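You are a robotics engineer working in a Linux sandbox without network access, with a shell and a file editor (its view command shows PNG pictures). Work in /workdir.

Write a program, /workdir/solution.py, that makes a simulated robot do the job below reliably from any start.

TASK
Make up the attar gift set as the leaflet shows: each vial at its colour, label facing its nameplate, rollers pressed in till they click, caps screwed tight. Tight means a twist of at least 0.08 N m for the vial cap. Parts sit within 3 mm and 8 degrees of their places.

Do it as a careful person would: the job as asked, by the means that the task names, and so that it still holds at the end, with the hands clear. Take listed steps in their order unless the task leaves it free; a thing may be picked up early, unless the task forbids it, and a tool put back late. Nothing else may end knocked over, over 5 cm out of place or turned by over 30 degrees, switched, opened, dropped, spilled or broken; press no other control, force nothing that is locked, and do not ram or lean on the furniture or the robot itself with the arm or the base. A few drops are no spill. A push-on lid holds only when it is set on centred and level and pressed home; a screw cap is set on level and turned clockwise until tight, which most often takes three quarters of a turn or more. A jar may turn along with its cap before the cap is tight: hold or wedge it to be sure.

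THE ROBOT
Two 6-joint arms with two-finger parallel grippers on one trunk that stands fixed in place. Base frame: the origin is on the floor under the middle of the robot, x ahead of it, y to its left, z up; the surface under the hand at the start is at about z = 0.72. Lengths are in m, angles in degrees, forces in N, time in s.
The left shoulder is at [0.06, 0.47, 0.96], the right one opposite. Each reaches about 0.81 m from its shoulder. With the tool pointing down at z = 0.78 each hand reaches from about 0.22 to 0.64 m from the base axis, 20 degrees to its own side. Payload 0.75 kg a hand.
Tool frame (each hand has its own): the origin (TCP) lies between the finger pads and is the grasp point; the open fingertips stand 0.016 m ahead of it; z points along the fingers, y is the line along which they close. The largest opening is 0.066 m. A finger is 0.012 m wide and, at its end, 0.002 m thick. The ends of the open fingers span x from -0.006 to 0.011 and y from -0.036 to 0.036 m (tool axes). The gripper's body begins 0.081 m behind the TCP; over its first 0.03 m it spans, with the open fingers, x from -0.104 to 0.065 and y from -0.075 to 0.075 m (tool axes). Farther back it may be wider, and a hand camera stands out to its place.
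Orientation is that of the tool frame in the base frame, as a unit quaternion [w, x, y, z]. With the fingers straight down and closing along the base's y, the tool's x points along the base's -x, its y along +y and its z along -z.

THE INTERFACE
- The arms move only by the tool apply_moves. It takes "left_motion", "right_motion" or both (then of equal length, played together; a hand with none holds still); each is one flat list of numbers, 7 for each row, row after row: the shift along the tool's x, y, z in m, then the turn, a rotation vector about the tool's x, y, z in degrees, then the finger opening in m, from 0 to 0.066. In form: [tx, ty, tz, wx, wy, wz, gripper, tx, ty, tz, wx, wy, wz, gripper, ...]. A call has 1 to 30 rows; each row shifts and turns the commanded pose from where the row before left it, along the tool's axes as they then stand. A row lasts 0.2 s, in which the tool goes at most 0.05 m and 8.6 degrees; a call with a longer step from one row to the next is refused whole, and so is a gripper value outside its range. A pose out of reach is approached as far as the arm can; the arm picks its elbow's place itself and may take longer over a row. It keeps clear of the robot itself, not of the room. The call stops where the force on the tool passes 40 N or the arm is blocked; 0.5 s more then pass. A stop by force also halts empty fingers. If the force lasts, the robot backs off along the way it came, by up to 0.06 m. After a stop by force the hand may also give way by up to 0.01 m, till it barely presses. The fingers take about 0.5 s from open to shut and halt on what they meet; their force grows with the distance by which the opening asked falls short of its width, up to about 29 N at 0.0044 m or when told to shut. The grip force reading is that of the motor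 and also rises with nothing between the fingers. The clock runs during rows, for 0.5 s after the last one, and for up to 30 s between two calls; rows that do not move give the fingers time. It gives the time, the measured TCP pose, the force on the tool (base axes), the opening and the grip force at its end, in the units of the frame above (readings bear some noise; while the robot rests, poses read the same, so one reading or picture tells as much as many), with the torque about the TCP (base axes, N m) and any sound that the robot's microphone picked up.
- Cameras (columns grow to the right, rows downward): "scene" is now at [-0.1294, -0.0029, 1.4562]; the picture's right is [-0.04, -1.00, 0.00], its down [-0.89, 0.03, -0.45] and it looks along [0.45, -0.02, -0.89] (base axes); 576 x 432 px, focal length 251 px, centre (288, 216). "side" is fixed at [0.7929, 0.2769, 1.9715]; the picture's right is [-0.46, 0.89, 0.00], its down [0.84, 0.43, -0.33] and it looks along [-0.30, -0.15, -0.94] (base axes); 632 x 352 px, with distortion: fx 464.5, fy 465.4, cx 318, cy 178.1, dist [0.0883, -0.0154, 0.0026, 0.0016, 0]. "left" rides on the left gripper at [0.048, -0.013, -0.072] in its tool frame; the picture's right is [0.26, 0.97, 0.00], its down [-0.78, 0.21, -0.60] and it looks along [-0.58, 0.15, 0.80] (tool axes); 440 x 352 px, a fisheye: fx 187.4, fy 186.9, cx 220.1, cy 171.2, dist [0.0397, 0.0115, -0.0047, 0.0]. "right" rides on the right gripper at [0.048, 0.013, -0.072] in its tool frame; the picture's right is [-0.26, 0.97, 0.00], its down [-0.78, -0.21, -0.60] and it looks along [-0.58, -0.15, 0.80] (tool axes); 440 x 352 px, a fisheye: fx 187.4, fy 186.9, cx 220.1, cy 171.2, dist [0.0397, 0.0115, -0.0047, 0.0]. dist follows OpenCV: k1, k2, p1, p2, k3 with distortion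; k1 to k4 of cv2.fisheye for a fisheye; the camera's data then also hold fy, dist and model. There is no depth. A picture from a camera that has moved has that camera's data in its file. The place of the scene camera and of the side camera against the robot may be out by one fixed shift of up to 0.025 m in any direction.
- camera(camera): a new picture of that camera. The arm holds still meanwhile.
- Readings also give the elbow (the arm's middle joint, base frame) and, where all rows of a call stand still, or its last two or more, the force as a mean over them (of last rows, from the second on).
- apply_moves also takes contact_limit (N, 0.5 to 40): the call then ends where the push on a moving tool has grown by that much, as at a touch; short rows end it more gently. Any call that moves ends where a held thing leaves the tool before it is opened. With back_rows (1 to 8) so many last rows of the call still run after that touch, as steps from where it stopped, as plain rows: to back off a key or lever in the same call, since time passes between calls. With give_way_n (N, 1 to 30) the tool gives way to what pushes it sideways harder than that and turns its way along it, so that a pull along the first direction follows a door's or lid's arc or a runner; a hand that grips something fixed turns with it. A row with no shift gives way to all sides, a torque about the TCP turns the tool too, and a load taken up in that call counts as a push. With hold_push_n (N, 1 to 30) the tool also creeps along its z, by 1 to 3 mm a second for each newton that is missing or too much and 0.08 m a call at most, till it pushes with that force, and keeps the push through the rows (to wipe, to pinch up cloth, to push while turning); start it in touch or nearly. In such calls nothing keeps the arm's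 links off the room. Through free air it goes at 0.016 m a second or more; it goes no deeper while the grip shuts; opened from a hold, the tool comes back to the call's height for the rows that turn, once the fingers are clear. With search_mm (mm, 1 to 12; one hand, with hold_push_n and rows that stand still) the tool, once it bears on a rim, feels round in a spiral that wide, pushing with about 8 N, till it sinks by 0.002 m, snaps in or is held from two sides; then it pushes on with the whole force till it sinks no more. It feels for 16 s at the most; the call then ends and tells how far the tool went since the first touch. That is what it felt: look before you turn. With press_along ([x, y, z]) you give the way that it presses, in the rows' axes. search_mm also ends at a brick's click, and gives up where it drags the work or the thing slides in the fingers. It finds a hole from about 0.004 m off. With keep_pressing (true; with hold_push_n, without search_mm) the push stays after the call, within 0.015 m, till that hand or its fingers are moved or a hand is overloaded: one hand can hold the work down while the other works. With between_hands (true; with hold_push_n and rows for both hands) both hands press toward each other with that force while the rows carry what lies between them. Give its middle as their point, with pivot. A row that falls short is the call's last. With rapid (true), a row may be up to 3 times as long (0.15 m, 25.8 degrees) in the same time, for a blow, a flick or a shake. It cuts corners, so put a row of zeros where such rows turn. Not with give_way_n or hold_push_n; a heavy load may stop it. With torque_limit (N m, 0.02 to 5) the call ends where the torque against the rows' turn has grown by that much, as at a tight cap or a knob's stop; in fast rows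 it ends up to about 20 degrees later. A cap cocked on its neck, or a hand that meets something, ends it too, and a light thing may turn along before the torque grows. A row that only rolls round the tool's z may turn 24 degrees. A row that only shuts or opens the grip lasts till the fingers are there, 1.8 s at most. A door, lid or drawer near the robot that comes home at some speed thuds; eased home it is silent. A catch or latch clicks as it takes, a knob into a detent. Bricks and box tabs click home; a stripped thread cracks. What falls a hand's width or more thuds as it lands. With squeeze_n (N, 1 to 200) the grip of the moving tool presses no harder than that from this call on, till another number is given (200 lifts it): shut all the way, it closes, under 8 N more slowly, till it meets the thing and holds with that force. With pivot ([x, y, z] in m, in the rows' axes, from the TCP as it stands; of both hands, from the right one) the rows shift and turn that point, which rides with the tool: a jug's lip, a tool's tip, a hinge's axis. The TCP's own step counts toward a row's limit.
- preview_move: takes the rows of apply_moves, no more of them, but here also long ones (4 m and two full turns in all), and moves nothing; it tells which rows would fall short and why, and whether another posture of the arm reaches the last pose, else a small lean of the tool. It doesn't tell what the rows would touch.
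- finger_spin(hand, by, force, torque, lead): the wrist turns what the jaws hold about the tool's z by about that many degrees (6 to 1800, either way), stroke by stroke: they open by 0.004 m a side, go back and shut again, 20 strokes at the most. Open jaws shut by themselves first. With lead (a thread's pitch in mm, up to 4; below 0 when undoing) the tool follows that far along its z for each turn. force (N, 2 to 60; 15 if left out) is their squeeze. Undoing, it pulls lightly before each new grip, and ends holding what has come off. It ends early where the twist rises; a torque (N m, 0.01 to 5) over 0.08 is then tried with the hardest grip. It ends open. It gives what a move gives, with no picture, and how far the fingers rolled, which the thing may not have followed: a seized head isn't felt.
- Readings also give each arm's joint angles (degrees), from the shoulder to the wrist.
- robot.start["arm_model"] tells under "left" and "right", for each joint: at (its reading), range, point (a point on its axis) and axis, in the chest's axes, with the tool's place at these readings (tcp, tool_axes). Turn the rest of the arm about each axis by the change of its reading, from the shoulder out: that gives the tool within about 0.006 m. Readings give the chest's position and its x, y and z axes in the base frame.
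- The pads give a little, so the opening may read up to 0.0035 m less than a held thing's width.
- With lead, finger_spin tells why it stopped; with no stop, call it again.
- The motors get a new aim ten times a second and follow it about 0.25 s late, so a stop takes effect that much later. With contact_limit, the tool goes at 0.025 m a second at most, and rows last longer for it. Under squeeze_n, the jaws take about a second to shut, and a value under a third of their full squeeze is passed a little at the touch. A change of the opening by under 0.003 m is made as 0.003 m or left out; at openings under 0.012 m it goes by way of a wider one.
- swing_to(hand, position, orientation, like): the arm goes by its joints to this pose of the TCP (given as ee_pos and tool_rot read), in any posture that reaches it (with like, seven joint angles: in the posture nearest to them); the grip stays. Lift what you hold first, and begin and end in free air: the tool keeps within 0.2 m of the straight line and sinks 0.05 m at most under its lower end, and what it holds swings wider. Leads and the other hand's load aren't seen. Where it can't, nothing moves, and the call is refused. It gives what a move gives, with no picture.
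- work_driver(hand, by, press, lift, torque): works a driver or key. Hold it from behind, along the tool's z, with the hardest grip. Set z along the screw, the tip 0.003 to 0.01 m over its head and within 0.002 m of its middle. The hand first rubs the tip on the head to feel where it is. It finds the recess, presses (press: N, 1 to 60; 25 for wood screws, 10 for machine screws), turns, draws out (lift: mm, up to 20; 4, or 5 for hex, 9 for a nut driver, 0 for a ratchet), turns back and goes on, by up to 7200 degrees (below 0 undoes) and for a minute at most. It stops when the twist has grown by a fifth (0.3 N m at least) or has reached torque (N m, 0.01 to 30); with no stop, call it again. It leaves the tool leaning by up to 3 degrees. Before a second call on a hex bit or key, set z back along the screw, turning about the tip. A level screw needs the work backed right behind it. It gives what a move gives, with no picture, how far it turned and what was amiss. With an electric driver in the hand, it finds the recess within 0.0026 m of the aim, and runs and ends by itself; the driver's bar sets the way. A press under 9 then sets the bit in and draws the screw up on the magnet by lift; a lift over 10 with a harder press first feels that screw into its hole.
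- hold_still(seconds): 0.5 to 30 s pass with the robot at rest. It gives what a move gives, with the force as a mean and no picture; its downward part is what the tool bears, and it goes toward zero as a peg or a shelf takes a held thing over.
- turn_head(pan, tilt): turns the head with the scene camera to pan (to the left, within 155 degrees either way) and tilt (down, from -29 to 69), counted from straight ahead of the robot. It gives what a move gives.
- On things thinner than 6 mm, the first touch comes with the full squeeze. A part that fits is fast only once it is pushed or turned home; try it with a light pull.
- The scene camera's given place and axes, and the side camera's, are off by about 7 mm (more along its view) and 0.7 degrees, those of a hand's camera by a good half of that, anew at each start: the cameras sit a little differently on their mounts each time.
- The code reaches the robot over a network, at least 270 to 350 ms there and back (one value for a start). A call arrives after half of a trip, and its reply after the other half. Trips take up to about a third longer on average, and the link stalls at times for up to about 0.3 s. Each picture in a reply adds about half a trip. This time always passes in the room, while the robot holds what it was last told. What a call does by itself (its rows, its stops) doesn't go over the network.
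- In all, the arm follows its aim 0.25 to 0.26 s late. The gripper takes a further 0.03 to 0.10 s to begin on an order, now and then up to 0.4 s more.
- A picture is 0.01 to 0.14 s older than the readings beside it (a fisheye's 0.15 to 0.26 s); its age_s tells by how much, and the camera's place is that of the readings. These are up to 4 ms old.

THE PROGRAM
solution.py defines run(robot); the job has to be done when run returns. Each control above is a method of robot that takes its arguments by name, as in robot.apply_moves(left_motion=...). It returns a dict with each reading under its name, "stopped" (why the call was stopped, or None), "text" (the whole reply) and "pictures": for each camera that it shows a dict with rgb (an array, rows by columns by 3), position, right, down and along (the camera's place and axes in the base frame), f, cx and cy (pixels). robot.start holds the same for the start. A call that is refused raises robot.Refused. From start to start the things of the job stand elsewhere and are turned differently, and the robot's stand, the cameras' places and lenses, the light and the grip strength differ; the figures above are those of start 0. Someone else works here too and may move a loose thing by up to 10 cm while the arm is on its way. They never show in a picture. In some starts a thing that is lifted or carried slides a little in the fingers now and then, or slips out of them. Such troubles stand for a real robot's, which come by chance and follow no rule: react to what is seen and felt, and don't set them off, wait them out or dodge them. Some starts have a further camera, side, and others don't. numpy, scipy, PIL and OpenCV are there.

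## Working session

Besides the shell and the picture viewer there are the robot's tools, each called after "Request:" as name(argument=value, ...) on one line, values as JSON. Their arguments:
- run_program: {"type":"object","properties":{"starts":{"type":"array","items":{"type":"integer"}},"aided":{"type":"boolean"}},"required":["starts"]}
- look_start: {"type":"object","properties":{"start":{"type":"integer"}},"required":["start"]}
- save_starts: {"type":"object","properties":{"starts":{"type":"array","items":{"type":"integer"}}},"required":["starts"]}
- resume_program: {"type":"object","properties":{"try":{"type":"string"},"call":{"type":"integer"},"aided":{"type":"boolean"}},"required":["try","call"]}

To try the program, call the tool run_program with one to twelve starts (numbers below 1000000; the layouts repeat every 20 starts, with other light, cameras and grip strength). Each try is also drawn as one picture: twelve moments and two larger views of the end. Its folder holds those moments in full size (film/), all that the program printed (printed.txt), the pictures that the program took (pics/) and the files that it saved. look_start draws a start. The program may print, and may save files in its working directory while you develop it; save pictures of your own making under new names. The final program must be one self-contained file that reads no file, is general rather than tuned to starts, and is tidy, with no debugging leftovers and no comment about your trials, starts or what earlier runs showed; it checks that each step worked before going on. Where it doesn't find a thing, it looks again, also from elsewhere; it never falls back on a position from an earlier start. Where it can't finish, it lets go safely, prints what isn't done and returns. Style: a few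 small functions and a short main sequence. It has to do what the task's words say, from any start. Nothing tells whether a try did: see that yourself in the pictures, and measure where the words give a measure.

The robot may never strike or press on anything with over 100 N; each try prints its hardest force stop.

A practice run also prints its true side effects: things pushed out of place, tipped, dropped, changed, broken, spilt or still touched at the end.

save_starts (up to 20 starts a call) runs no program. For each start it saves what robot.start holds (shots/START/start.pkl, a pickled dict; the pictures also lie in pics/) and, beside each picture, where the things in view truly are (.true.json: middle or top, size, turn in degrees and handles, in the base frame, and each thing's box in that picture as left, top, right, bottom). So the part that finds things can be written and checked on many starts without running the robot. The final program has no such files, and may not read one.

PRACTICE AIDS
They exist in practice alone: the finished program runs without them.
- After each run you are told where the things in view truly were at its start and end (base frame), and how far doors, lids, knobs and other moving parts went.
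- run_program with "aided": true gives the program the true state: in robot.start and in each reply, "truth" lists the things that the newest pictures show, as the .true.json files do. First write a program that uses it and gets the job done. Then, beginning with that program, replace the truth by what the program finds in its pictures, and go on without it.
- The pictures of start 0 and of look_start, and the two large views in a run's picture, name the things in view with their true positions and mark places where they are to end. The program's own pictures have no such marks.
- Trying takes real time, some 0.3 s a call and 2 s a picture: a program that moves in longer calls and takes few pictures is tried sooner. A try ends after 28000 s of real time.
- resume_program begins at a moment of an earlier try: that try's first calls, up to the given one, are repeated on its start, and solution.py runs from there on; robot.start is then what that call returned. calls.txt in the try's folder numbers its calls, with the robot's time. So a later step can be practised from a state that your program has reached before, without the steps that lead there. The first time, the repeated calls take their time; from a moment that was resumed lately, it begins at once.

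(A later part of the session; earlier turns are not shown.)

View /workdir/runs/048_start118/film.png

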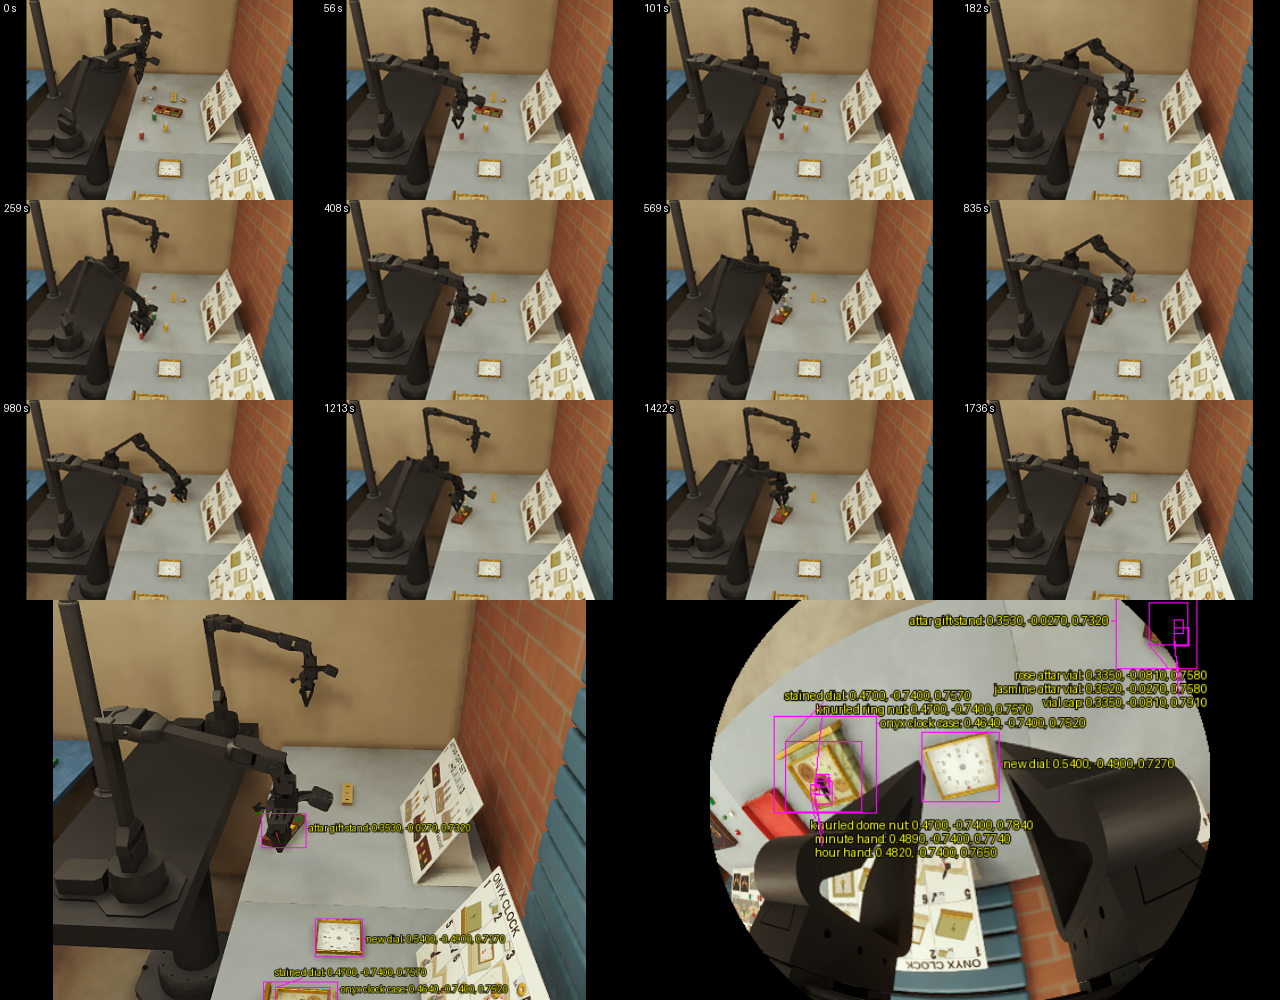

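```bash
cd /workdir && cp -r src src_048 && cp solution.py v/solution_048.py && cat src/a_geometry.py src/b_camera.py src/c_arm.py
```

```text
"""Makes up the attar gift set: vials into the stand, rollers into the vials, caps screwed on."""
import copy
import itertools
from dataclasses import dataclass, replace

import cv2
import numpy as np
from scipy.optimize import least_squares
from scipy.spatial.transform import Rotation
from scipy.stats import theilslopes

# ---------------------------------------------------------------- geometry and kinematics
MM, DEG = 0.001, np.pi / 180
UP = np.array([0.0, 0.0, 1.0])
TABLE = 0.72
SHOULDER = {"left": np.array([0.06, 0.47, 0.96]), "right": np.array([0.06, -0.47, 0.96])}
UPPER_ARM, ARM_BEND, FOREARM, HAND = np.hypot(0.3, 0.06), np.arctan2(0.06, 0.3), 0.3, 0.1997
JOINT_MIN = np.array([-120, -95, 30, -165, 13, -169]) * DEG
JOINT_MAX = np.array([120, 65, 170, 165, 120, 169]) * DEG


def rot_y(a):
    return np.array([[np.cos(a), 0, np.sin(a)], [0, 1, 0], [-np.sin(a), 0, np.cos(a)]])


def rot_z(a):
    return np.array([[np.cos(a), -np.sin(a), 0], [np.sin(a), np.cos(a), 0], [0, 0, 1]])


def pose(position=(0, 0, 0), rotation=np.eye(3)):
    result = np.eye(4)
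    result[:3, :3], result[:3, 3] = rotation, position
    return result


def level_pose(x, y, yaw, z=0.0):
    return pose((x, y, z), rot_z(yaw))


def inverse(T):
    return pose(-T[:3, :3].T @ T[:3, 3], T[:3, :3].T)


def apply(T, points):
    return np.asarray(points) @ T[:3, :3].T + T[:3, 3]


def shifted(T, shift):
    return pose(T[:3, 3] + shift, T[:3, :3])


def from_vector(v):
    """Pose from a shift and a rotation vector."""
    return pose(v[:3], cv2.Rodrigues(np.array(v[3:6], float))[0])


def turned(T, pivot, turn):
    """A pose turned about a point by a rotation vector."""
    return from_vector(np.r_[pivot, turn]) @ pose(-pivot) @ T


def to_vector(T):
    return np.r_[T[:3, 3], Rotation.from_matrix(T[:3, :3]).as_rotvec()]


def unit(v):
    return v / np.maximum(np.linalg.norm(v, axis=-1, keepdims=True), 1e-12)


def wrap(angle, period=2 * np.pi):
    return (angle + period / 2) % period - period / 2


def heading(v):
    return np.arctan2(v[1], v[0])


def leaning(position, azimuth, lean, camera_above=False):
    """Tool pose that points down, leaning toward an azimuth, with the fingers closing level."""
    return pose(position, rot_z(azimuth) @ rot_y(np.pi - lean) @ rot_z(np.pi * camera_above))


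def chain(hand, q):
    """The elbow, the wrist, the joint axes and the tool pose at joint angles q."""
    turret = rot_z(q[0])
    elbow = SHOULDER[hand] + UPPER_ARM * (turret @ rot_y(q[1] + ARM_BEND))[:, 2]
    forearm = turret @ rot_y(q[1] + q[2]) @ rot_z(q[3])
    wrist = elbow + FOREARM * forearm[:, 2]
    tool = forearm @ rot_y(q[4]) @ rot_z(q[5])
    axes = np.array([UP, turret[:, 1], turret[:, 1], forearm[:, 2], forearm[:, 1], tool[:, 2]])
    return elbow, wrist, axes, pose(wrist + HAND * tool[:, 2], tool)


def forward(hand, q):
    return chain(hand, q)[3]


def jacobian(hand, q):
    elbow, wrist, axes, tool = chain(hand, q)
    origins = np.array([SHOULDER[hand], SHOULDER[hand], elbow, wrist, wrist, wrist])
    return np.hstack([np.cross(axes, tool[:3, 3] - origins), axes]).T


def solve_joints(hand, T):
    """Joint angles for a tool pose, or None where it is out of reach."""
    wrist = T[:3, 3] - HAND * T[:3, 2] - SHOULDER[hand]
    cosine = (wrist @ wrist - UPPER_ARM ** 2 - FOREARM ** 2) / (2 * UPPER_ARM * FOREARM)
    if abs(cosine) > 1:
        return None
    bend = np.arccos(cosine)
    lift = (np.arctan2(np.hypot(wrist[0], wrist[1]), wrist[2])
            - np.arctan2(FOREARM * np.sin(bend), UPPER_ARM + FOREARM * cosine))
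    W = (rot_z(heading(wrist)) @ rot_y(lift + bend)).T @ T[:3, :3]
    return np.array([heading(wrist), lift - ARM_BEND, bend + ARM_BEND, np.arctan2(W[1, 2], W[0, 2]),
                     np.arccos(np.clip(W[2, 2], -1, 1)), np.arctan2(W[2, 1], -W[2, 0])])


def reachable(hand, T, slack=0.0):
    """Joint angles for a pose that lies well within the joints' ranges, or None."""
    q = solve_joints(hand, T)
    return q if q is not None and (q > JOINT_MIN - slack).all() and (q < JOINT_MAX + slack).all() else None


def read_pose(reply, hand):
    rotation = Rotation.from_quat(np.roll(reply[hand + "_tool_rot"], -1))
    return pose(reply[hand + "_ee_pos"], rotation.as_matrix())


def read_joints(reply, hand):
    """The joint readings, with their rounding made up from the finer reading of the tool's pose."""
    q = np.delete(reply[hand + "_joint angles"], 2) * DEG
    if hand == "left":
        q *= [-1, 1, 1, -1, 1, -1]
    read, model = read_pose(reply, hand), forward(hand, q)
    gap = np.r_[read[:3, 3] - model[:3, 3], to_vector(read @ inverse(model))[3:]]
    J, noise = jacobian(hand, q), np.diag(np.repeat([0.1 * MM, 0.1 * DEG], 3) ** 2)
    return q + J.T @ np.linalg.solve(J @ J.T + noise / (0.035 * DEG) ** 2, gap)


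# ---------------------------------------------------------------- pictures and outline fitting
class Picture:
    """A hand camera's picture in linear light, scaled so that the table top reads (1, 1, 1)."""

    def __init__(self, shot, camera_pose):
        self.pose = camera_pose
        self.focal = np.array([shot["f"], shot["fy"]])
        self.centre = np.array([shot["cx"], shot["cy"]])
        self.lens = np.r_[shot["dist"][::-1], 1.0]
        light = (shot["rgb"].astype(np.float32) / 255) ** 2.2
        grid = np.mgrid[0.26:0.6:0.008, -0.36:0.44:0.008, TABLE:TABLE + 1:2].reshape(3, -1).T
        seen = self.sample(light, grid)
        seen = seen[(seen.min(1) > 0.06) & (seen.min(1) > 0.4 * seen.max(1))]
        self.light = light / (np.median(seen, 0) if len(seen) > 30 else np.float32(0.45))
        smooth = cv2.GaussianBlur(self.light, (0, 0), 1)
        black = (smooth.max(2) < 0.3) & (smooth.max(2) < 1.7 * smooth.min(2) + 0.012)
        _, label, stats, _ = cv2.connectedComponentsWithStats(black.astype(np.uint8))
        robot = (stats[:, cv2.CC_STAT_AREA] > 2000)[label] & black
        self.free = 1 - cv2.dilate(robot.astype(np.uint8), np.ones((5, 5))).astype(np.float32)

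    @property
    def eye(self):
        return self.pose[:3, 3]

    def pixels(self, points):
        local = apply(inverse(self.pose), points)
        radius = np.maximum(np.hypot(local[..., 0], local[..., 1]), 1e-9)
        angle = np.arctan2(radius, local[..., 2])
        scale = angle * np.polyval(self.lens, np.minimum(angle, 1.5) ** 2) / radius
        return local[..., :2] * scale[..., None] * self.focal + self.centre

    def rays(self, pixels):
        flat = (np.asarray(pixels, float) - self.centre) / self.focal
        angle = bent = np.maximum(np.linalg.norm(flat, axis=-1, keepdims=True), 1e-9)
        for _ in range(6):
            angle = bent / np.polyval(self.lens, angle ** 2)
        return np.concatenate([flat * np.sin(angle) / bent, np.cos(angle)], -1) @ self.pose[:3, :3].T

    def on_level(self, pixels, height):
        rays = self.rays(pixels)
        return self.eye + rays * ((height - self.eye[2]) / np.minimum(rays[..., 2:], -1e-3))

    def sample(self, image, points):
        return lookup(image, self.pixels(points))

    def without(self, bodies):
        """The picture with some convex bodies marked as being in the way."""
        masked = copy.copy(self)
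        masked.free = self.free.copy()
        for corners in bodies:
            cv2.fillConvexPoly(masked.free, cv2.convexHull(self.pixels(corners).round().astype(np.int32)), 0)
        return masked


def lookup(image, pixels, how=cv2.INTER_LINEAR):
    """Values of an image at any array of pixel positions; zero outside it."""
    flat = pixels.reshape(-1, 2).astype(np.float32)
    padded = np.pad(flat, ((0, -len(flat) % 512 + 512), (0, 0))).reshape(-1, 512, 2)
    values = cv2.remap(image, padded, None, how).reshape((-1,) + image.shape[2:])
    return values[:len(flat)].reshape(pixels.shape[:-1] + image.shape[2:])


def box(x, y, z):
    """Corners of a box whose ranges are given in mm."""
    return np.array([[a, b, c] for a in x for b in y for c in z]) * MM


def lattice(x, y, z, spacing):
    """Points that fill a box whose ranges are given in mm."""
    spans = [np.linspace(a, b, int(np.ceil(abs(b - a) / spacing)) + 1) for a, b in (x, y, z)]
    return np.stack(np.meshgrid(*spans), -1).reshape(-1, 3) * MM


def lathe(*rings):
    """Points on circles about z, each given as (radius, z) in mm."""
    a = np.linspace(0, 2 * np.pi, 36, endpoint=False)
    return np.vstack([np.c_[r * np.cos(a), r * np.sin(a), np.full(36, z)] for r, z in rings]) * MM


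def silhouette(corners, eye):
    """Those corners of a convex body that make its outline from the eye, clockwise as seen."""
    along = unit(corners.mean(0) - eye)
    right = unit(np.cross(along, np.eye(3)[np.argmin(abs(along))]))
    rays = corners - eye
    flat = np.c_[rays @ right, rays @ np.cross(along, right)] / np.maximum(rays @ along, 1e-3)[:, None]
    return corners[cv2.convexHull((flat * 1000).astype(np.float32), returnPoints=False)[:, 0]]


def covered(points, corners, eye, margin=0.0):
    """Which points lie within a convex body's outline, widened by an angle."""
    ring = silhouette(corners, eye) - eye
    inward = unit(np.cross(ring, np.roll(ring, -1, 0)))
    return (unit(points - eye) @ inward.T).min(-1) > -margin


def outline(corners, eye, spacing=0.011):
    """Points and directions along a convex body's outline, about two pixels apart."""
    ring = silhouette(corners, eye)
    step = np.roll(ring, -1, 0) - ring
    length = np.linalg.norm(unit(ring + step - eye) - unit(ring - eye), axis=1)
    ends = np.cumsum(length)
    at = np.linspace(0, ends[-1], max(int(ends[-1] / spacing), 8), endpoint=False) + 0.1 * spacing
    side = np.minimum(np.searchsorted(ends, at), len(ring) - 1)
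    share = 1 - (ends[side] - at) / np.maximum(length[side], 1e-9)
    return ring[side] + share[:, None] * step[side], unit(step[side])


def model_edges(pieces, eye, blockers=()):
    """Visible outline points of a model: (corners, colour step going out, solid) for each piece."""
    rows = []
    for corners, step, solid in pieces:
        points, along = outline(corners, eye)
        keep = np.ones(len(points), bool)
        for other in [p[0] for p in pieces if solid and p[2] and p[0] is not corners] + list(blockers):
            keep &= ~covered(points, other, eye, 0.004)
        rows.append(np.c_[points, along, np.tile(step, (len(points), 1))][keep])
    return np.split(np.vstack(rows), 3, axis=1)


def find_edges(picture, at, tangent, step, reach):
    """For each pixel of an outline: the nearest fitting edge, its normal, whether found, whether in view."""
    normal = np.c_[tangent[:, 1], -tangent[:, 0]]
    offsets = np.arange(-reach - 1, reach + 1.01, 0.25)
    line = at[:, None] + offsets[:, None] * normal[:, None]
    profile = sum(lookup(picture.light, line + k * tangent[:, None], cv2.INTER_CUBIC) for k in (-1, 0, 1)) / 3
    change, offsets = profile[:, 6:] - profile[:, :-6], offsets[3:-3]
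    signed = (change * unit(step)[:, None]).sum(2)
    slope = np.where(step.any(1)[:, None], signed, np.linalg.norm(change, axis=2))
    contrast = slope / (profile[:, 3:-3].mean(2) + 0.15)
    free = lookup(picture.free, line)[:, 3:-3] > 0.99
    best = np.argmax(np.minimum(contrast, 0.5 + 0.3 * contrast) * free * np.exp(-0.5 * (offsets / reach) ** 2), 1)
    row = np.arange(len(at))
    for _ in range(4):
        best = np.clip(best, 1, len(offsets) - 2)
        best = best + np.argmax([slope[row, best + k] for k in (-1, 0, 1)], 0) - 1
    best = np.clip(best, 1, len(offsets) - 2)
    before, peak, after = (slope[row, best + k] for k in (-1, 0, 1))
    offset = offsets[best] + 0.125 * (before - after) / np.minimum(before - 2 * peak + after, -1e-9)
    in_view = free[:, len(offsets) // 2]
    found = in_view & free[row, best] & (peak >= np.maximum(before, after)) & (contrast[row, best] > 0.07)
    return at + offset[:, None] * normal, normal, found, in_view


@dataclass
class Fit:
    pose: np.ndarray
    score: float
    count: int
    information: np.ndarray


def fit_outline(pictures, pieces, start, sigma, reaches=(6, 4, 3, 2, 2), blockers=()):
    """Moves a model until its outline lies on the pictures' edges.

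    sigma is how far the start may be off, in mm and degrees along the model's axes.
    Of several pictures, each may slide by a pixel or two.
    """
    slide = [1.5 if len(pictures) > 1 else 0.001] * (2 * len(pictures))
    prior = np.diag(1 / np.r_[np.array(sigma) * np.repeat([MM, DEG], 3), slide] ** 2)
    T, slides = start, np.zeros((len(pictures), 2))
    for reach in reaches:
        slopes, misses, visible = [], [], 0
        for k, picture in enumerate(pictures):
            local = inverse(T)
            points, along, step = model_edges(pieces, apply(local, picture.eye), [apply(local, b) for b in blockers])
            moved = [picture.pixels(apply(T @ from_vector(v), points)) + slides[k] for v in np.eye(7, 6) * 1e-5]
            tangent = unit(picture.pixels(apply(T, points + 1e-4 * along)) + slides[k] - moved[6])
            edge, normal, found, in_view = find_edges(picture, moved[6], tangent, step, reach)
            gaps = np.array([((edge - m) * normal).sum(1)[found] for m in moved]).T
            slopes.append(np.c_[(gaps[:, 6:] - gaps[:, :6]) / 1e-5, np.kron(np.eye(len(pictures))[k], normal[found])])
            misses.append(gaps[:, 6])
            visible += in_view.sum()
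        slopes, misses, change = np.vstack(slopes), np.concatenate(misses), np.zeros(len(prior))
        drift = np.r_[to_vector(inverse(start) @ T), slides.ravel()]
        for scale in reach * np.array([1, 0.5, 0.3, 0.2, 0.2]):
            weight = 1 / (1 + ((misses - slopes @ change) / scale) ** 2) / (0.3 * reach) ** 2
            information = slopes.T @ (weight[:, None] * slopes)
            change = np.linalg.solve(information + prior, slopes.T @ (weight * misses) - prior @ drift)
        T, slides, misses = T @ from_vector(change), slides + change[6:].reshape(-1, 2), misses - slopes @ change
    count = int((abs(misses) < 0.7).sum())
    return Fit(T, count / max(visible, 1), count, information[:6, :6])
# ---------------------------------------------------------------- one arm
STICTION = np.array([0.15, 0.85, 0.3, 0.15, 0.2, 0.15]) * DEG
TRUST, WIDENING = np.array([0.6, 0.9, 0.6, 0.5, 0.4, 0.5]), np.array([0.2, 0.35, 0.3, 0.1, 0.1, 0.1])
LEAST_TURN = np.array([0.04, 0.08, 0.1, 0.08, 0.06, 0.2]) * DEG
STIFFNESS = np.array([70, 260, 225, 30, 90, 10])
OPEN = 0.066
STRIDE = 0.004
# Slices of one finger: z, the x range and the y range, in mm.
FINGER = np.vstack([lattice((x0, x1), (y0, y1), (z, z), 7) for z, x0, x1, y0, y1 in (
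    (16, -3, 8, 0, 2), (12, -4, 9, 0, 3), (6, -5, 10, 0, 5.5), (0, -7, 12, 1, 8), (-8, -11, 14, 1, 12),
    (-18, -15, 16, 2, 16), (-30, -20, 19, 4, 22), (-42, -25, 24, 5, 25), (-54, -27, 38, 5, 27), (-68, -27, 42, 5, 28))])


def finger_points(opening):
    finger = FINGER + [0, opening / 2, 0]
    return np.vstack([finger, finger * [1, -1, 1]])


class Trouble(Exception):
    """A step did not work."""


class Arm:
    """An arm with soft, sticking joints whose readings are off by constant angles."""

    def __init__(self, robot, hand):
        self.robot, self.hand, self.reply = robot, hand, robot.start
        self.offset, self.mount, self.mount_error = np.zeros(6), None, np.zeros(6)
        self.command, self.sag, self.stiction = self.readings, np.zeros(6), STICTION.copy()
        self.opening, self.sounds = OPEN, []
        self.part, self.held = None, None

    @property
    def readings(self):
        return read_joints(self.reply, self.hand)

    @property
    def joints(self):
        return self.readings + self.offset

    @property
    def tool(self):
        return forward(self.hand, self.joints)

    @property
    def gap(self):
        return self.reply[self.hand + "_opening"]

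    @property
    def load(self):
        """How hard something pushes the tool up, the joints' friction included."""
        return self.reply[self.hand + "_contact_force"][2]

    @property
    def fingers(self):
        """The fingers as bodies that hide what is behind them."""
        return [apply(self.tool, finger[finger[:, 2] > -0.06]) for finger in np.split(finger_points(self.gap), 2)]

    def look(self):
        shot = self.robot.camera(camera=self.hand)["pictures"][self.hand]
        if self.mount is None:
            axes = Rotation.from_matrix(np.column_stack([shot["right"], shot["down"], shot["along"]]))
            self.mount = inverse(forward(self.hand, self.readings)) @ pose(shot["position"], axes.as_matrix())
        picture = Picture(shot, self.tool @ self.mount @ from_vector(self.mount_error))
        return picture if self.part else picture.without(self.fingers)

    def rows(self, start, end, stride):
        count = 1
        while True:
            poses = [forward(self.hand, q) for q in np.linspace(start, end, count + 1)]
            steps = np.array([to_vector(inverse(a) @ b) for a, b in zip(poses, poses[1:])])
            size = max(np.linalg.norm(steps[:, :3], axis=1).max() / stride,
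                       np.linalg.norm(steps[:, 3:], axis=1).max() / (8 * DEG), abs(end - start).max() / count / 0.2)
            if size <= 1:
                return [[*step[:3], *(step[3:] / DEG), self.opening] for step in steps]
            count = int(np.ceil(count * size))

    def send(self, rows, **options):
        for first in range(0, len(rows), 30):
            motion = [float(value) for row in rows[first:first + 30] for value in row]
            self.reply = self.robot.apply_moves(**{self.hand + "_motion": motion}, **options)
            self.sounds += self.reply["text"].split("heard:")[1:]
            if self.reply["stopped"] or "out of reach" in self.reply["text"]:
                self.command = self.readings + (0 if self.reply["stopped"] else self.sag)
                return False
        return True

    def play(self, commands, stride=0.035, **options):
        """Plays joint commands as rows."""
        commands = [self.command] + list(commands)
        self.command = commands[-1]
        return self.send([row for a, b in zip(commands, commands[1:]) for row in self.rows(a, b, stride)], **options)

    def follow(self, path, stride=0.035, touching=False):
        """Leads the true joints along a path, with each command ahead by the joint's sag and stiction."""
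        start = last = self.joints
        commands, way = [], np.zeros(6)
        for q in path:
            before, way = way, np.sign(q - last) * (abs(q - last) > 0.5 * LEAST_TURN)
            lead = self.sag + way * self.stiction - self.offset
            if (way != before)[1:3].any() and abs(q - last).max() > 1.5 * DEG:
                commands.append(last + lead)
            commands.append(q + lead)
            last = q
        done = self.play(commands, stride)
        if done and not touching:
            self.learn(way, self.joints - start)
        return done

    def learn(self, way, moved):
        """Updates each joint's sag and stiction from how far it trails its command."""
        trail = self.command - self.readings - self.sag
        surplus = trail - np.where(way != 0, way * self.stiction, np.clip(trail, -self.stiction, self.stiction))
        surplus = np.clip(surplus, -1.5 * DEG, 1.5 * DEG)
        if abs(moved).max() > 5 * DEG:
            self.sag += 0.8 * surplus
            return
        stuck = (way != 0) & (abs(moved) < 0.06 * DEG)
        surplus = (surplus + stuck * way * 0.1 * self.stiction) * TRUST
        self.sag += surplus * (1 - WIDENING)
        self.stiction = np.clip(self.stiction + way * surplus * WIDENING, 0.7 * STICTION, 1.5 * STICTION)

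    def line(self, target, stride=0.012, touching=False):
        """Moves the tool straight to a pose."""
        start = self.tool
        shift, turn = target[:3, 3] - start[:3, 3], to_vector(inverse(start) @ target) * [0, 0, 0, 1, 1, 1]
        count = int(max(np.linalg.norm(shift) / 0.02, np.linalg.norm(turn) / (6 * DEG))) + 1
        path = [self.solve(shifted(start @ from_vector(turn * k / count), shift * k / count))
                for k in range(1, count + 1)]
        return self.follow(path, stride, touching)

    def solve(self, target):
        q = reachable(self.hand, target, 5 * DEG)
        if q is None:
            raise Trouble("a pose is out of reach")
        return q

    def miss(self, target, point=(0, 0, 0)):
        """How far a point of the tool, and its orientation, are from where the target pose has them."""
        tool = self.tool
        return np.r_[apply(target, point) - apply(tool, point), to_vector(target @ inverse(tool))[3:]]

    def blocked(self, target):
        return self.load > 13 and self.miss(target)[2] < 0

    def settle(self, target, point=(0, 0, 0), level=0.6 * MM, height=1.2 * MM, angle=1 * DEG, tries=12):
        """Nudges the joints until a point of the tool is in place; the wrist stands in for stuck joints."""
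        weight = 1 / np.array([level, level, height, angle, angle, angle])
        for _ in range(tries):
            miss = self.miss(target, point) * weight
            if max(np.hypot(*miss[:2]), abs(miss[2]), np.linalg.norm(miss[3:])) < 1:
                return True
            J = jacobian(self.hand, self.joints)
            J[:3] += np.cross(J[3:].T, self.tool[:3, :3] @ point).T
            J, best = J * weight[:, None], (np.inf, None)
            for free in itertools.product((0, 1), repeat=6):
                step = np.linalg.lstsq(J * free, miss, rcond=None)[0]
                cost = np.sum((J @ step - miss) ** 2) + np.dot([0.15, 0.5, 0.6, 0.1, 0.1, 0.05], free)
                if any(free) and cost < best[0] and (abs(step) >= LEAST_TURN * free).all():
                    best = cost, step
            if best[1] is None or self.blocked(target) or not self.follow([self.joints + best[1]]):
                break
        return False

    def glide(self, *shifts):
        """Shifts the command without any turn, giving way: the kind of move that the arm repeats exactly."""
        start, rows = forward(self.hand, self.command), []
        gain = jacobian(self.hand, self.joints)[:3] @ np.linalg.inv(jacobian(self.hand, self.command))[:, :3]
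        shifts = np.linalg.solve(gain, np.transpose(shifts)).T
        for shift in shifts:
            count = int(np.linalg.norm(shift) / STRIDE) + 1
            rows += [[*(shift @ start[:3, :3] / count), 0, 0, 0, self.opening]] * count
        self.command = solve_joints(self.hand, shifted(start, shifts.sum(0)))
        return self.send(rows, give_way_n=30)

    def push(self, force):
        """Adds a downward force by leading each joint as far as its share of the load deflects it."""
        lead = jacobian(self.hand, self.joints)[2] * -force / STIFFNESS
        return self.play([self.command + lead] * 2, 0.005)

    def relax(self):
        self.play([self.readings + self.sag])

    def twist(self, angle, torque):
        """Rolls the tool slowly, until the twist against it has grown to the torque; returns how far it got."""
        start = self.readings[5]
        self.command = self.command + [0, 0, 0, 0, 0, angle]
        self.send([[0, 0, 0, 0, 0, angle / DEG / 30, self.opening]] * 30, torque_limit=torque)
        return self.readings[5] - start

    def grip(self, opening, squeeze=200):
        self.opening = opening
        self.send([[0] * 6 + [opening]], squeeze_n=squeeze)
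```

```bash
cd /workdir && cat src/d_stand.py src/d_things.py src/e_moves.py
```

```text
# ---------------------------------------------------------------- the stand, and calibration on it
STAND_TOP = TABLE + 0.024
POCKET_X = {"rose": -56, "jasmine": 0, "khus": 56}
WOOD = np.array([0.6, 0.24, 0.11])
PLATE = {"rose": np.array([1.3, 0.03, 0.03]), "jasmine": np.array([1.7, 1.3, 0.1]), "khus": np.array([0.2, 0.7, 0.25])}
ANY = np.zeros(3)
POCKETS = {name: (box((x - 12.7, x + 12.7), (-12.7, 12.7), (0,)), ANY, False) for name, x in POCKET_X.items()}
STAND_FACE = [(box((-88, 88), (-35.8, 35.8), (0,)), ANY, False)] + [
    (box((x - 16.15, x + 16.15), (-32, -17.8), (0.6,)), WOOD - PLATE[name], False) for name, x in POCKET_X.items()]
STAND = STAND_FACE + list(POCKETS.values())


def top_view(picture, image, centre, half, height, cell):
    """An image laid out on a level, with x down the rows and y along the columns."""
    span = np.arange(-half, half, cell)
    x, y = np.meshgrid(centre[0] + span, centre[1] + span, indexing="ij")
    return picture.sample(image, np.dstack([x, y, np.full_like(x, height)]))


def stand_likeness(light):
    """How much pixels look like the stand at all, and like its red, yellow and green plate."""
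    red, green, blue = np.moveaxis(light + 0.02, -1, 0)
    rose = (red > 0.6) & (green < 0.13 * red)
    jasmine = (green > 0.8) & (red > green) & (blue < 0.3 * green)
    khus = green > 1.2 * red
    wood = (red > 1.6 * green) & (red > 2.2 * blue) & (red < 1.4)
    return np.dstack([wood | rose | jasmine | khus, rose, jasmine, khus]).astype(np.float32)


def match_stand(picture, centre, half, yaws):
    """The stand's rough pose, from a template laid over the picture's top view."""
    cell = 0.003
    likeness = stand_likeness(picture.light)
    likeness[..., 0] = (2 * likeness[..., 0] - 1) * picture.free
    view = top_view(picture, likeness, centre, half + 0.105, STAND_TOP, cell)
    grid, best = np.mgrid[-35:36, -35:36].transpose(1, 2, 0) * cell / MM, (-np.inf, None)
    for yaw in yaws:
        x, y = np.moveaxis(grid @ rot_z(yaw)[:2, :2], -1, 0)
        body = 1.5 * ((abs(x) < 88) & (abs(y) < 37)) - 0.5 * ((abs(x) < 104) & (abs(y) < 56))
        plates = [2.0 * ((abs(x - at) < 20) & (abs(y + 25) < 12)) for at in POCKET_X.values()]
        template = np.dstack([body] + plates).astype(np.float32)
        _, score, _, (column, row) = cv2.minMaxLoc(cv2.matchTemplate(view, template, cv2.TM_CCORR))
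        if score > best[0]:
            position = np.r_[centre[:2] + np.array([row, column]) * cell - half, STAND_TOP]
            best = score, pose(position, rot_z(yaw))
    return best[1]


def search_stand(picture, centre, half, yaws):
    """The best outline fit of the stand near a place, where the camera's pose is only roughly known."""
    rough = match_stand(picture, centre, half, yaws)
    fits = [fit_outline([picture], STAND, rough @ from_vector([0, 0, z, 0, 0, 0]), (10, 10, 15, 4, 4, 5),
                        (6, 5, 4, 3, 2, 2)) for z in (-0.012, 0, 0.012)]
    return max(fits, key=lambda fit: fit.count)


@dataclass
class View:
    arm: Arm
    readings: np.ndarray
    picture: Picture
    stand: np.ndarray = None
    weight: np.ndarray = None
    error: float = np.inf

    def take(self, fit):
        """Keeps a good fit as the stand's pose against the camera."""
        good = fit.score > 0.6 and fit.count > 80
        self.stand = inverse(self.picture.pose) @ fit.pose if good else None
        floor = np.diag(np.repeat([0.35 * MM, 0.12 * DEG], 3) ** 2)
        self.weight = np.linalg.cholesky(np.linalg.inv(9 * np.linalg.pinv(fit.information) + floor)).T
        return good

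    def camera(self):
        arm = self.arm
        return forward(arm.hand, self.readings + arm.offset) @ arm.mount @ from_vector(arm.mount_error)

    def misfit(self, stand):
        return self.weight @ to_vector(inverse(self.camera() @ self.stand) @ stand)


def adjust(arms, views, stand):
    """Sets the joint offsets and camera mounts so that all views agree; returns the stand's pose."""
    spread = np.r_[[2 * DEG] * 6, [4 * MM] * 3, [0.5 * DEG] * 3, 3 * MM, 3 * MM, 1 * DEG]
    spread = np.r_[np.tile(spread, len(arms)), 0.1, 0.1, 0.5]

    def unpack(x):
        middle, seen = stand @ level_pose(*(x * spread)[-3:]), {}
        for arm, values in zip(arms, (x * spread)[:-3].reshape(-1, 15)):
            arm.offset, arm.mount_error, seen[arm] = values[:6], values[6:12], middle @ level_pose(*values[12:])
        return middle, seen

    def misfits(x):
        seen = unpack(x)[1]
        gaps = np.array([view.misfit(seen[view.arm]) for view in views if view.stand is not None])
        return np.r_[(gaps / (1 + (gaps ** 2).sum(1, keepdims=True) / 9) ** 0.25).ravel(), x]

    start = np.r_[np.concatenate([np.r_[arm.offset, arm.mount_error, 0, 0, 0] for arm in arms]), 0, 0, 0] / spread
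    middle, seen = unpack(least_squares(misfits, start, max_nfev=25).x)
    for view in views:
        view.picture.pose = view.camera()
        view.error = np.inf if view.stand is None else np.linalg.norm(view.misfit(seen[view.arm]))
    return middle
# ---------------------------------------------------------------- the loose parts
@dataclass(eq=False)
class Kind:
    """A part's model, with the origin at its bottom and z toward its top.

    rests are the ways it can lie on a level; twins are the poses in which its outline is the same.
    A mark, which is seen from the side that mark_side points to, tells the twins apart.
    """
    name: str
    pieces: list
    radius: float
    length: float
    rests: dict
    twins: list
    mark_side: np.ndarray = None

    @property
    def hull(self):
        return np.vstack([corners[::3] for corners, _, _ in self.pieces] + [lathe((self.radius / MM, 0))[::6]])


def lying(radius, middle, tilt=0.0):
    return pose((0, 0, radius), rot_y((90 - tilt) * DEG)) @ pose((0, 0, -middle))


def vial_kind(name, colour):
    core = np.vstack([box((-9.5, 9.5), (-8.7, 8.7), (6.5, 43.5)), box((-8.7, 8.7), (-9.5, 9.5), (6.5, 43.5))])
    step = 1 - np.array(colour)
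    pieces = [(core, step - 0.6 * step.mean(), True), (lathe((7.3, 50), (7.3, 60)), DARKER, True)]
    rests = {"upright": pose(), "lying": lying(0.012, 0.025), "label up": lying(0.012, 0.014)}
    return Kind(name, pieces, 0.012, 0.060, rests, [level_pose(0, 0, k * np.pi / 2) for k in range(4)], np.array([0, -1, 0]))


DARKER = -np.ones(3)
VIAL_FOOT, NECK_TOP = -0.016, 0.044
VIALS = [vial_kind("rose", (1, 0.1, 0.11)), vial_kind("jasmine", (1, 0.8, 0.1)), vial_kind("khus", (0.2, 1, 0.4))]
BALL = lathe((4.7, 16.3), (4.26, 18.3), (3, 19.9), (1.2, 20.85))
ROLLER = Kind("roller", [(lathe((4.1, 0), (4.9, 8)), DARKER, True), (lathe((7.1, 8), (7.1, 17)), DARKER, True),
                         (BALL, ANY, True)], 0.007, 0.021,
              {"lying": lying(0.007, 0.010), "on its stem": lying(0.00725, 0.010, 19),
               "on its ball": lying(0.0097, 0.010, -41), "upright": pose(), "upside down": lying(0.011, 0.010, -90)}, [pose()])
CAP = Kind("cap", [(lathe((11.2, 0), (11.2, 27), (10.05, 30)), np.array([-0.3, 0, 1]), True)], 0.0112, 0.030,
           {"lying": lying(0.0112, 0.015), "upright": pose()}, [pose(), pose((0, 0, 0.030), rot_y(np.pi))], -UP)
KINDS = VIALS + [ROLLER, CAP]

STAND_POINTS = lattice((-88, 88), (-36, 36), (-24, -24), 12)
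STAND_KIND = Kind("stand", [(STAND_POINTS, ANY, True)], 0, 0, {}, [])
ROLLER_TOP = [(lathe((7.2, 17)), DARKER, False), (BALL, -DARKER, False)]
CAP_TOP = [(lathe((10.05, 30)), ANY, False)]
NECK = [(lathe((7.3, 0)), DARKER, False), (lathe((5.2, 0)), -DARKER, False)]


@dataclass(eq=False)
class Part:
    kind: Kind
    pose: np.ndarray
    score: float = 1.0
    level: float = TABLE

    @property
    def middle(self):
        return apply(self.pose, (0, 0, self.kind.length / 2))


def best_first(parts):
    return sorted(parts, key=lambda part: -part.score)


def fit_resting(pictures, kind, rest, start, yaw_sigma=20):
    """Fits a part that rests on a level; start is a level pose under it."""
    pieces = [(apply(rest, corners), step, solid) for corners, step, solid in kind.pieces]
    fit = fit_outline(pictures, pieces, start, (4, 4, 0.6, 0.1, 0.1, yaw_sigma), (7, 5, 3, 2, 2))
    return Part(kind, fit.pose @ rest, fit.score, start[2, 3])


def fit_anyhow(pictures, kind, spot, level):
    """Fits of a part in all the ways it may rest on a level near a spot."""
    fits = []
    for rest in kind.rests.values():
        span = (90 if kind in VIALS else 1) if abs(rest[2, 2]) > 0.99 else (180 if kind is CAP else 360)
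        fits += [(fit_resting(pictures, kind, rest, level_pose(*spot[:2], yaw * DEG, level)), rest) for yaw in range(0, span, 30)]
    parts = [part for part, _ in fits]
    for part, rest in sorted(fits, key=lambda fit: -fit[0].score)[:2]:
        base = part.pose @ inverse(rest)
        parts += [fit_resting(pictures, kind, rest, level_pose(*base[:2, 3], heading(base[:, 0]) + turn, level)) for turn in (0, np.pi)]
    return parts


def fit_propped(pictures, kind, spot):
    """Fits of a vial that leans on something near a spot; they yield to fits at rest that mean much the same."""
    def fit(start):
        found = fit_outline(pictures, pieces, start, (5, 5, 6, 15, 15, 20), (8, 6, 4, 3, 2, 2))
        doubt = 0.04 if 0.14 < abs(found.pose[2, 2]) < 0.99 else 0.2
        return Part(kind, found.pose @ pose(-0.025 * UP), found.score - doubt, STAND_TOP if found.pose[2, 3] > STAND_TOP else TABLE)

    pieces = [(corners - 0.025 * UP, step, solid) for corners, step, solid in kind.pieces]
    parts = [fit(pose((*spot[:2], STAND_TOP + height * MM), rot_z(yaw * DEG) @ rot_y(tilt * DEG)))
             for tilt, height in ((20, 23), (55, 10), (120, 0)) for yaw in range(0, 360, 30)]
    return parts + [fit(part.pose @ pose(0.025 * UP)) for part in best_first(parts)[:3]]


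def fit_sunk(pictures, kind, pocket):
    """The fit of a vial that stands in a pocket."""
    pieces = [(np.maximum(corners, [-1, -1, -VIAL_FOOT]), step, solid) for corners, step, solid in kind.pieces]
    fit = fit_outline(pictures, pieces, shifted(pocket, VIAL_FOOT * UP), (1.5, 1.5, 0.6, 0.5, 0.5, 2), (5, 3, 2, 2))
    return Part(kind, fit.pose, fit.score + 0.05, STAND_TOP)


def alike(a, b):
    """Whether two fits of a part mean the same pose, but for its twins."""
    axes = slice(0, 3) if a.kind in VIALS else slice(2, 3)
    return any(((a.pose @ twin)[:3, axes] * b.pose[:3, axes]).sum(0).min() > 0.88 for twin in a.kind.twins)


def mark_seen(picture, kind, T):
    """From 1, where a picture shows the label's print or the cap's mouth where the pose T has it, to -1; 0 out of view."""
    if kind is ROLLER:
        return 0.0
    patch = apply(T, lathe((2, 0), (4.5, 0)) if kind is CAP else lattice((-7, 7), (-12, -12), (21, 42), 0.5))
    sight = picture.eye - patch.mean(0)
    facing = unit(sight) @ T[:3, :3] @ kind.mark_side
    if facing < 0.34 or np.linalg.norm(sight) > 0.23 or picture.sample(picture.free, patch).min() < 0.99:
        return 0.0
    light = picture.sample(picture.light, patch)
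    if kind is CAP:
        return np.clip((0.25 - np.median(light[:, 0])) / 0.15, -1, 1)
    face = np.log(np.maximum(light.mean(1), 0) + 0.02).reshape(29, -1)
    lines = cv2.GaussianBlur(face, (0, 0), 1, sigmaY=2.5) - cv2.GaussianBlur(face, (0, 0), 4, sigmaY=2.5)
    return np.clip(2 * np.log(np.median(abs(lines)) / (0.053 * facing) + 0.01), -1, 1)
# ---------------------------------------------------------------- keeping clear of things
PALM = np.vstack([lattice((-30, 40), (-75, 75), (-81, -111), 30), lattice((-104, 65), (-35, 35), (-81, -141), 35),
                  lattice((-35, 35), (-35, 35), (-170, -230), 35), lattice((40, 65), (-30, 30), (-68, -68), 30)])


def block(T, x, y, z, rounding=0):
    """An obstacle: a box whose ranges are given in mm in the frame T."""
    ranges = np.array([x, y, z]) * MM
    return inverse(T @ pose(ranges.mean(1))), (ranges[:, 1] - ranges[:, 0]) / 2 - rounding * MM, rounding * MM


def clearance(points, blocks):
    """The least distance from the points to the obstacles; below zero within one."""
    least = np.inf
    for into, half, rounding in blocks:
        beyond = abs(apply(into, points)) - half
        distance = np.linalg.norm(np.maximum(beyond, 0), axis=-1) + np.minimum(beyond.max(-1), 0) - rounding
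        least = np.minimum(least, distance.min(-1))
    return least


def slab(height):
    return block(pose((0, 0, TABLE)), (-999, 1999), (-1999, 1999), (-999, height))


def leaflet_block(x, yaw=0.0, y=(-999, 999)):
    return block(level_pose(x, 0, yaw, TABLE) @ pose(rotation=rot_y(25 * DEG)), (0, 300), y, (-99, 310))


ROBOT = [block(pose((0, 0, TABLE)), (-999, 190), (-999, 999), (-99, 115)), block(pose(), (-130, 135), (-120, 120), (0, 1600))]
UNEXPLORED = (slab(95), *ROBOT, leaflet_block(0.62))


def body_points(hand, q):
    elbow, wrist, _, tool = chain(hand, q)
    return np.vstack([apply(tool, PALM), np.linspace(wrist, elbow, 8) - 0.035 * UP])


def arm_points(arm, q):
    carried = finger_points(max(arm.opening, arm.gap))
    if arm.part:
        carried = np.vstack([carried, apply(arm.held, arm.part.kind.hull)])
    return np.vstack([body_points(arm.hand, q), apply(forward(arm.hand, q), carried)])


def travel(arm, target, blocks=UNEXPLORED):
    """Goes by the joints to a pose in free air, rising on the way as far as needed."""
    start, goal = arm.joints, arm.solve(target)

    def room(a, b):
        count = int(abs(b - a).max() / (5 * DEG)) + 3
        return clearance(np.vstack([arm_points(arm, q) for q in np.linspace(a, b, count)]), blocks)

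    needed = min(room(start, start), room(goal, goal), 0.016) - 0.003
    for rise in np.array([0, 2.5, 5, 8, 12, 17, 23, 32]) * DEG:
        path = [start, start - [0, rise, 0, 0, 0, 0], goal - [0, rise, 0, 0, 0, 0], goal]
        if room(path[1], path[2]) > needed:
            break
    if not arm.follow(path[1:] if rise else [goal]):
        raise Trouble("the arm was stopped on its way")


def viewpoint(arm, target, distance, rotation, aside=0.18):
    """The tool pose with that orientation whose camera sees the target clear of the fingers."""
    eye = np.array([0.048, -0.013 if arm.hand == "left" else 0.013, -0.072])
    return pose(target - rotation @ (eye + distance * unit(np.array([-aside, 0, 1]))), rotation)


def viewpoints(arm, target, distances):
    """All reachable poses for looking at a target from above, with their joint angles."""
    outward, found = heading(target - SHOULDER[arm.hand]), []
    for distance, aside, turn, lean, roll in itertools.product(
            distances, (0.15, 0.4), range(-160, 181, 20), range(0, 61, 15), range(6)):
        rotation = leaning(target, outward + turn * DEG, lean * DEG)[:3, :3] @ rot_z(roll * np.pi / 3)
        if (rotation @ unit(np.array([-aside, 0, 1])))[2] < -0.6 and (lean or 0 <= turn < 60):
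            T = viewpoint(arm, target, distance, rotation, aside)
            found.append((T, reachable(arm.hand, T)))
    return [(T, q) for T, q in found if q is not None]


def look_at(arm, target, distances, blocks, dislike):
    """A picture of a target from the clear viewpoint whose line of sight is disliked least."""
    def cost(option):
        T, q = option
        return dislike(unit(apply(T, arm.mount[:3, 3]) - target)) + 0.15 * np.linalg.norm((q - now) * [1, 1, 1, 1, 1, 0.4])

    now = arm.joints
    for T, q in sorted(viewpoints(arm, target, distances), key=cost):
        if clearance(arm_points(arm, q), blocks) > 0.015:
            travel(arm, T, blocks)
            return arm.look()
    raise Trouble("there is no place to look from")


def park(arm):
    place = leaning(SHOULDER[arm.hand] + [0.34, 0, 0.02], 0, 0)
    if np.linalg.norm(arm.tool[:3, 3] - place[:3, 3]) > 0.03:
        travel(arm, place)


# ---------------------------------------------------------------- calibration
def find_stand(arm):
    """Looks for the stand from above, from several places if need be."""
    for x, y, turn in ((0.46, 0, 0), (0.40, 0.08, 20), (0.50, 0, -15), (0.36, -0.05, 0)):
        middle = np.array([x, y, STAND_TOP])
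        rotation = leaning(middle, heading(middle - SHOULDER[arm.hand]) + turn * DEG, 25 * DEG)[:3, :3]
        travel(arm, viewpoint(arm, middle, 0.27, rotation))
        fit = search_stand(arm.look(), middle, 0.18, np.arange(0, 360, 4) * DEG)
        if fit.score > 0.6 and fit.count > 80:
            return level_pose(*fit.pose[:2, 3], heading(fit.pose[:, 0]), STAND_TOP)
    raise Trouble("the stand was not found")


def varied(options, count):
    """So many viewpoints whose postures differ most, in an order that is short to travel."""
    features = np.array([np.r_[2 * q[:5], np.cos(q[5]), np.sin(q[5])] for _, q in options])
    chosen = [int(np.argmin(np.linalg.norm(features - features.mean(0), axis=1)))]
    while len(chosen) < count:
        chosen.append(int(np.argmax(np.linalg.norm(features[:, None] - features[chosen], axis=2).min(1))))
    return [options[i][0] for i in sorted(chosen, key=lambda i: options[i][1][5])]


def calibrate(arms):
    """Learns where each hand truly is from many looks at the stand; returns the stand's pose."""
    for _ in range(3):
        views = []
        for arm in arms[::-1]:
            park(arm)
        for count, arm in enumerate(arms, 1):
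            stand = find_stand(arm)
            options = [(T, q) for T, q in viewpoints(arm, stand[:3, 3], (0.19, 0.22))
                       if clearance(arm_points(arm, q), UNEXPLORED) > 0.025]
            for T in varied(options, 9):
                travel(arm, T)
                views.append(View(arm, arm.readings, arm.look()))
                views[-1].take(search_stand(views[-1].picture, stand[:3, 3], 0.045,
                                            heading(stand[:, 0]) + np.arange(-10, 11, 2) * DEG))
                if any(view.stand is not None for view in views):
                    stand = adjust(arms[:count], views, stand)
            park(arm)
        for view in views:
            view.take(fit_outline([view.picture], STAND, stand, (3, 3, 3, 2, 2, 2), (4, 3, 2, 2)))
        stand = adjust(arms, views, stand)
        if all(sum(view.error < 4 for view in views if view.arm is arm) >= 7 for arm in arms):
            return stand
    raise Trouble("the hand cameras could not be calibrated")
```

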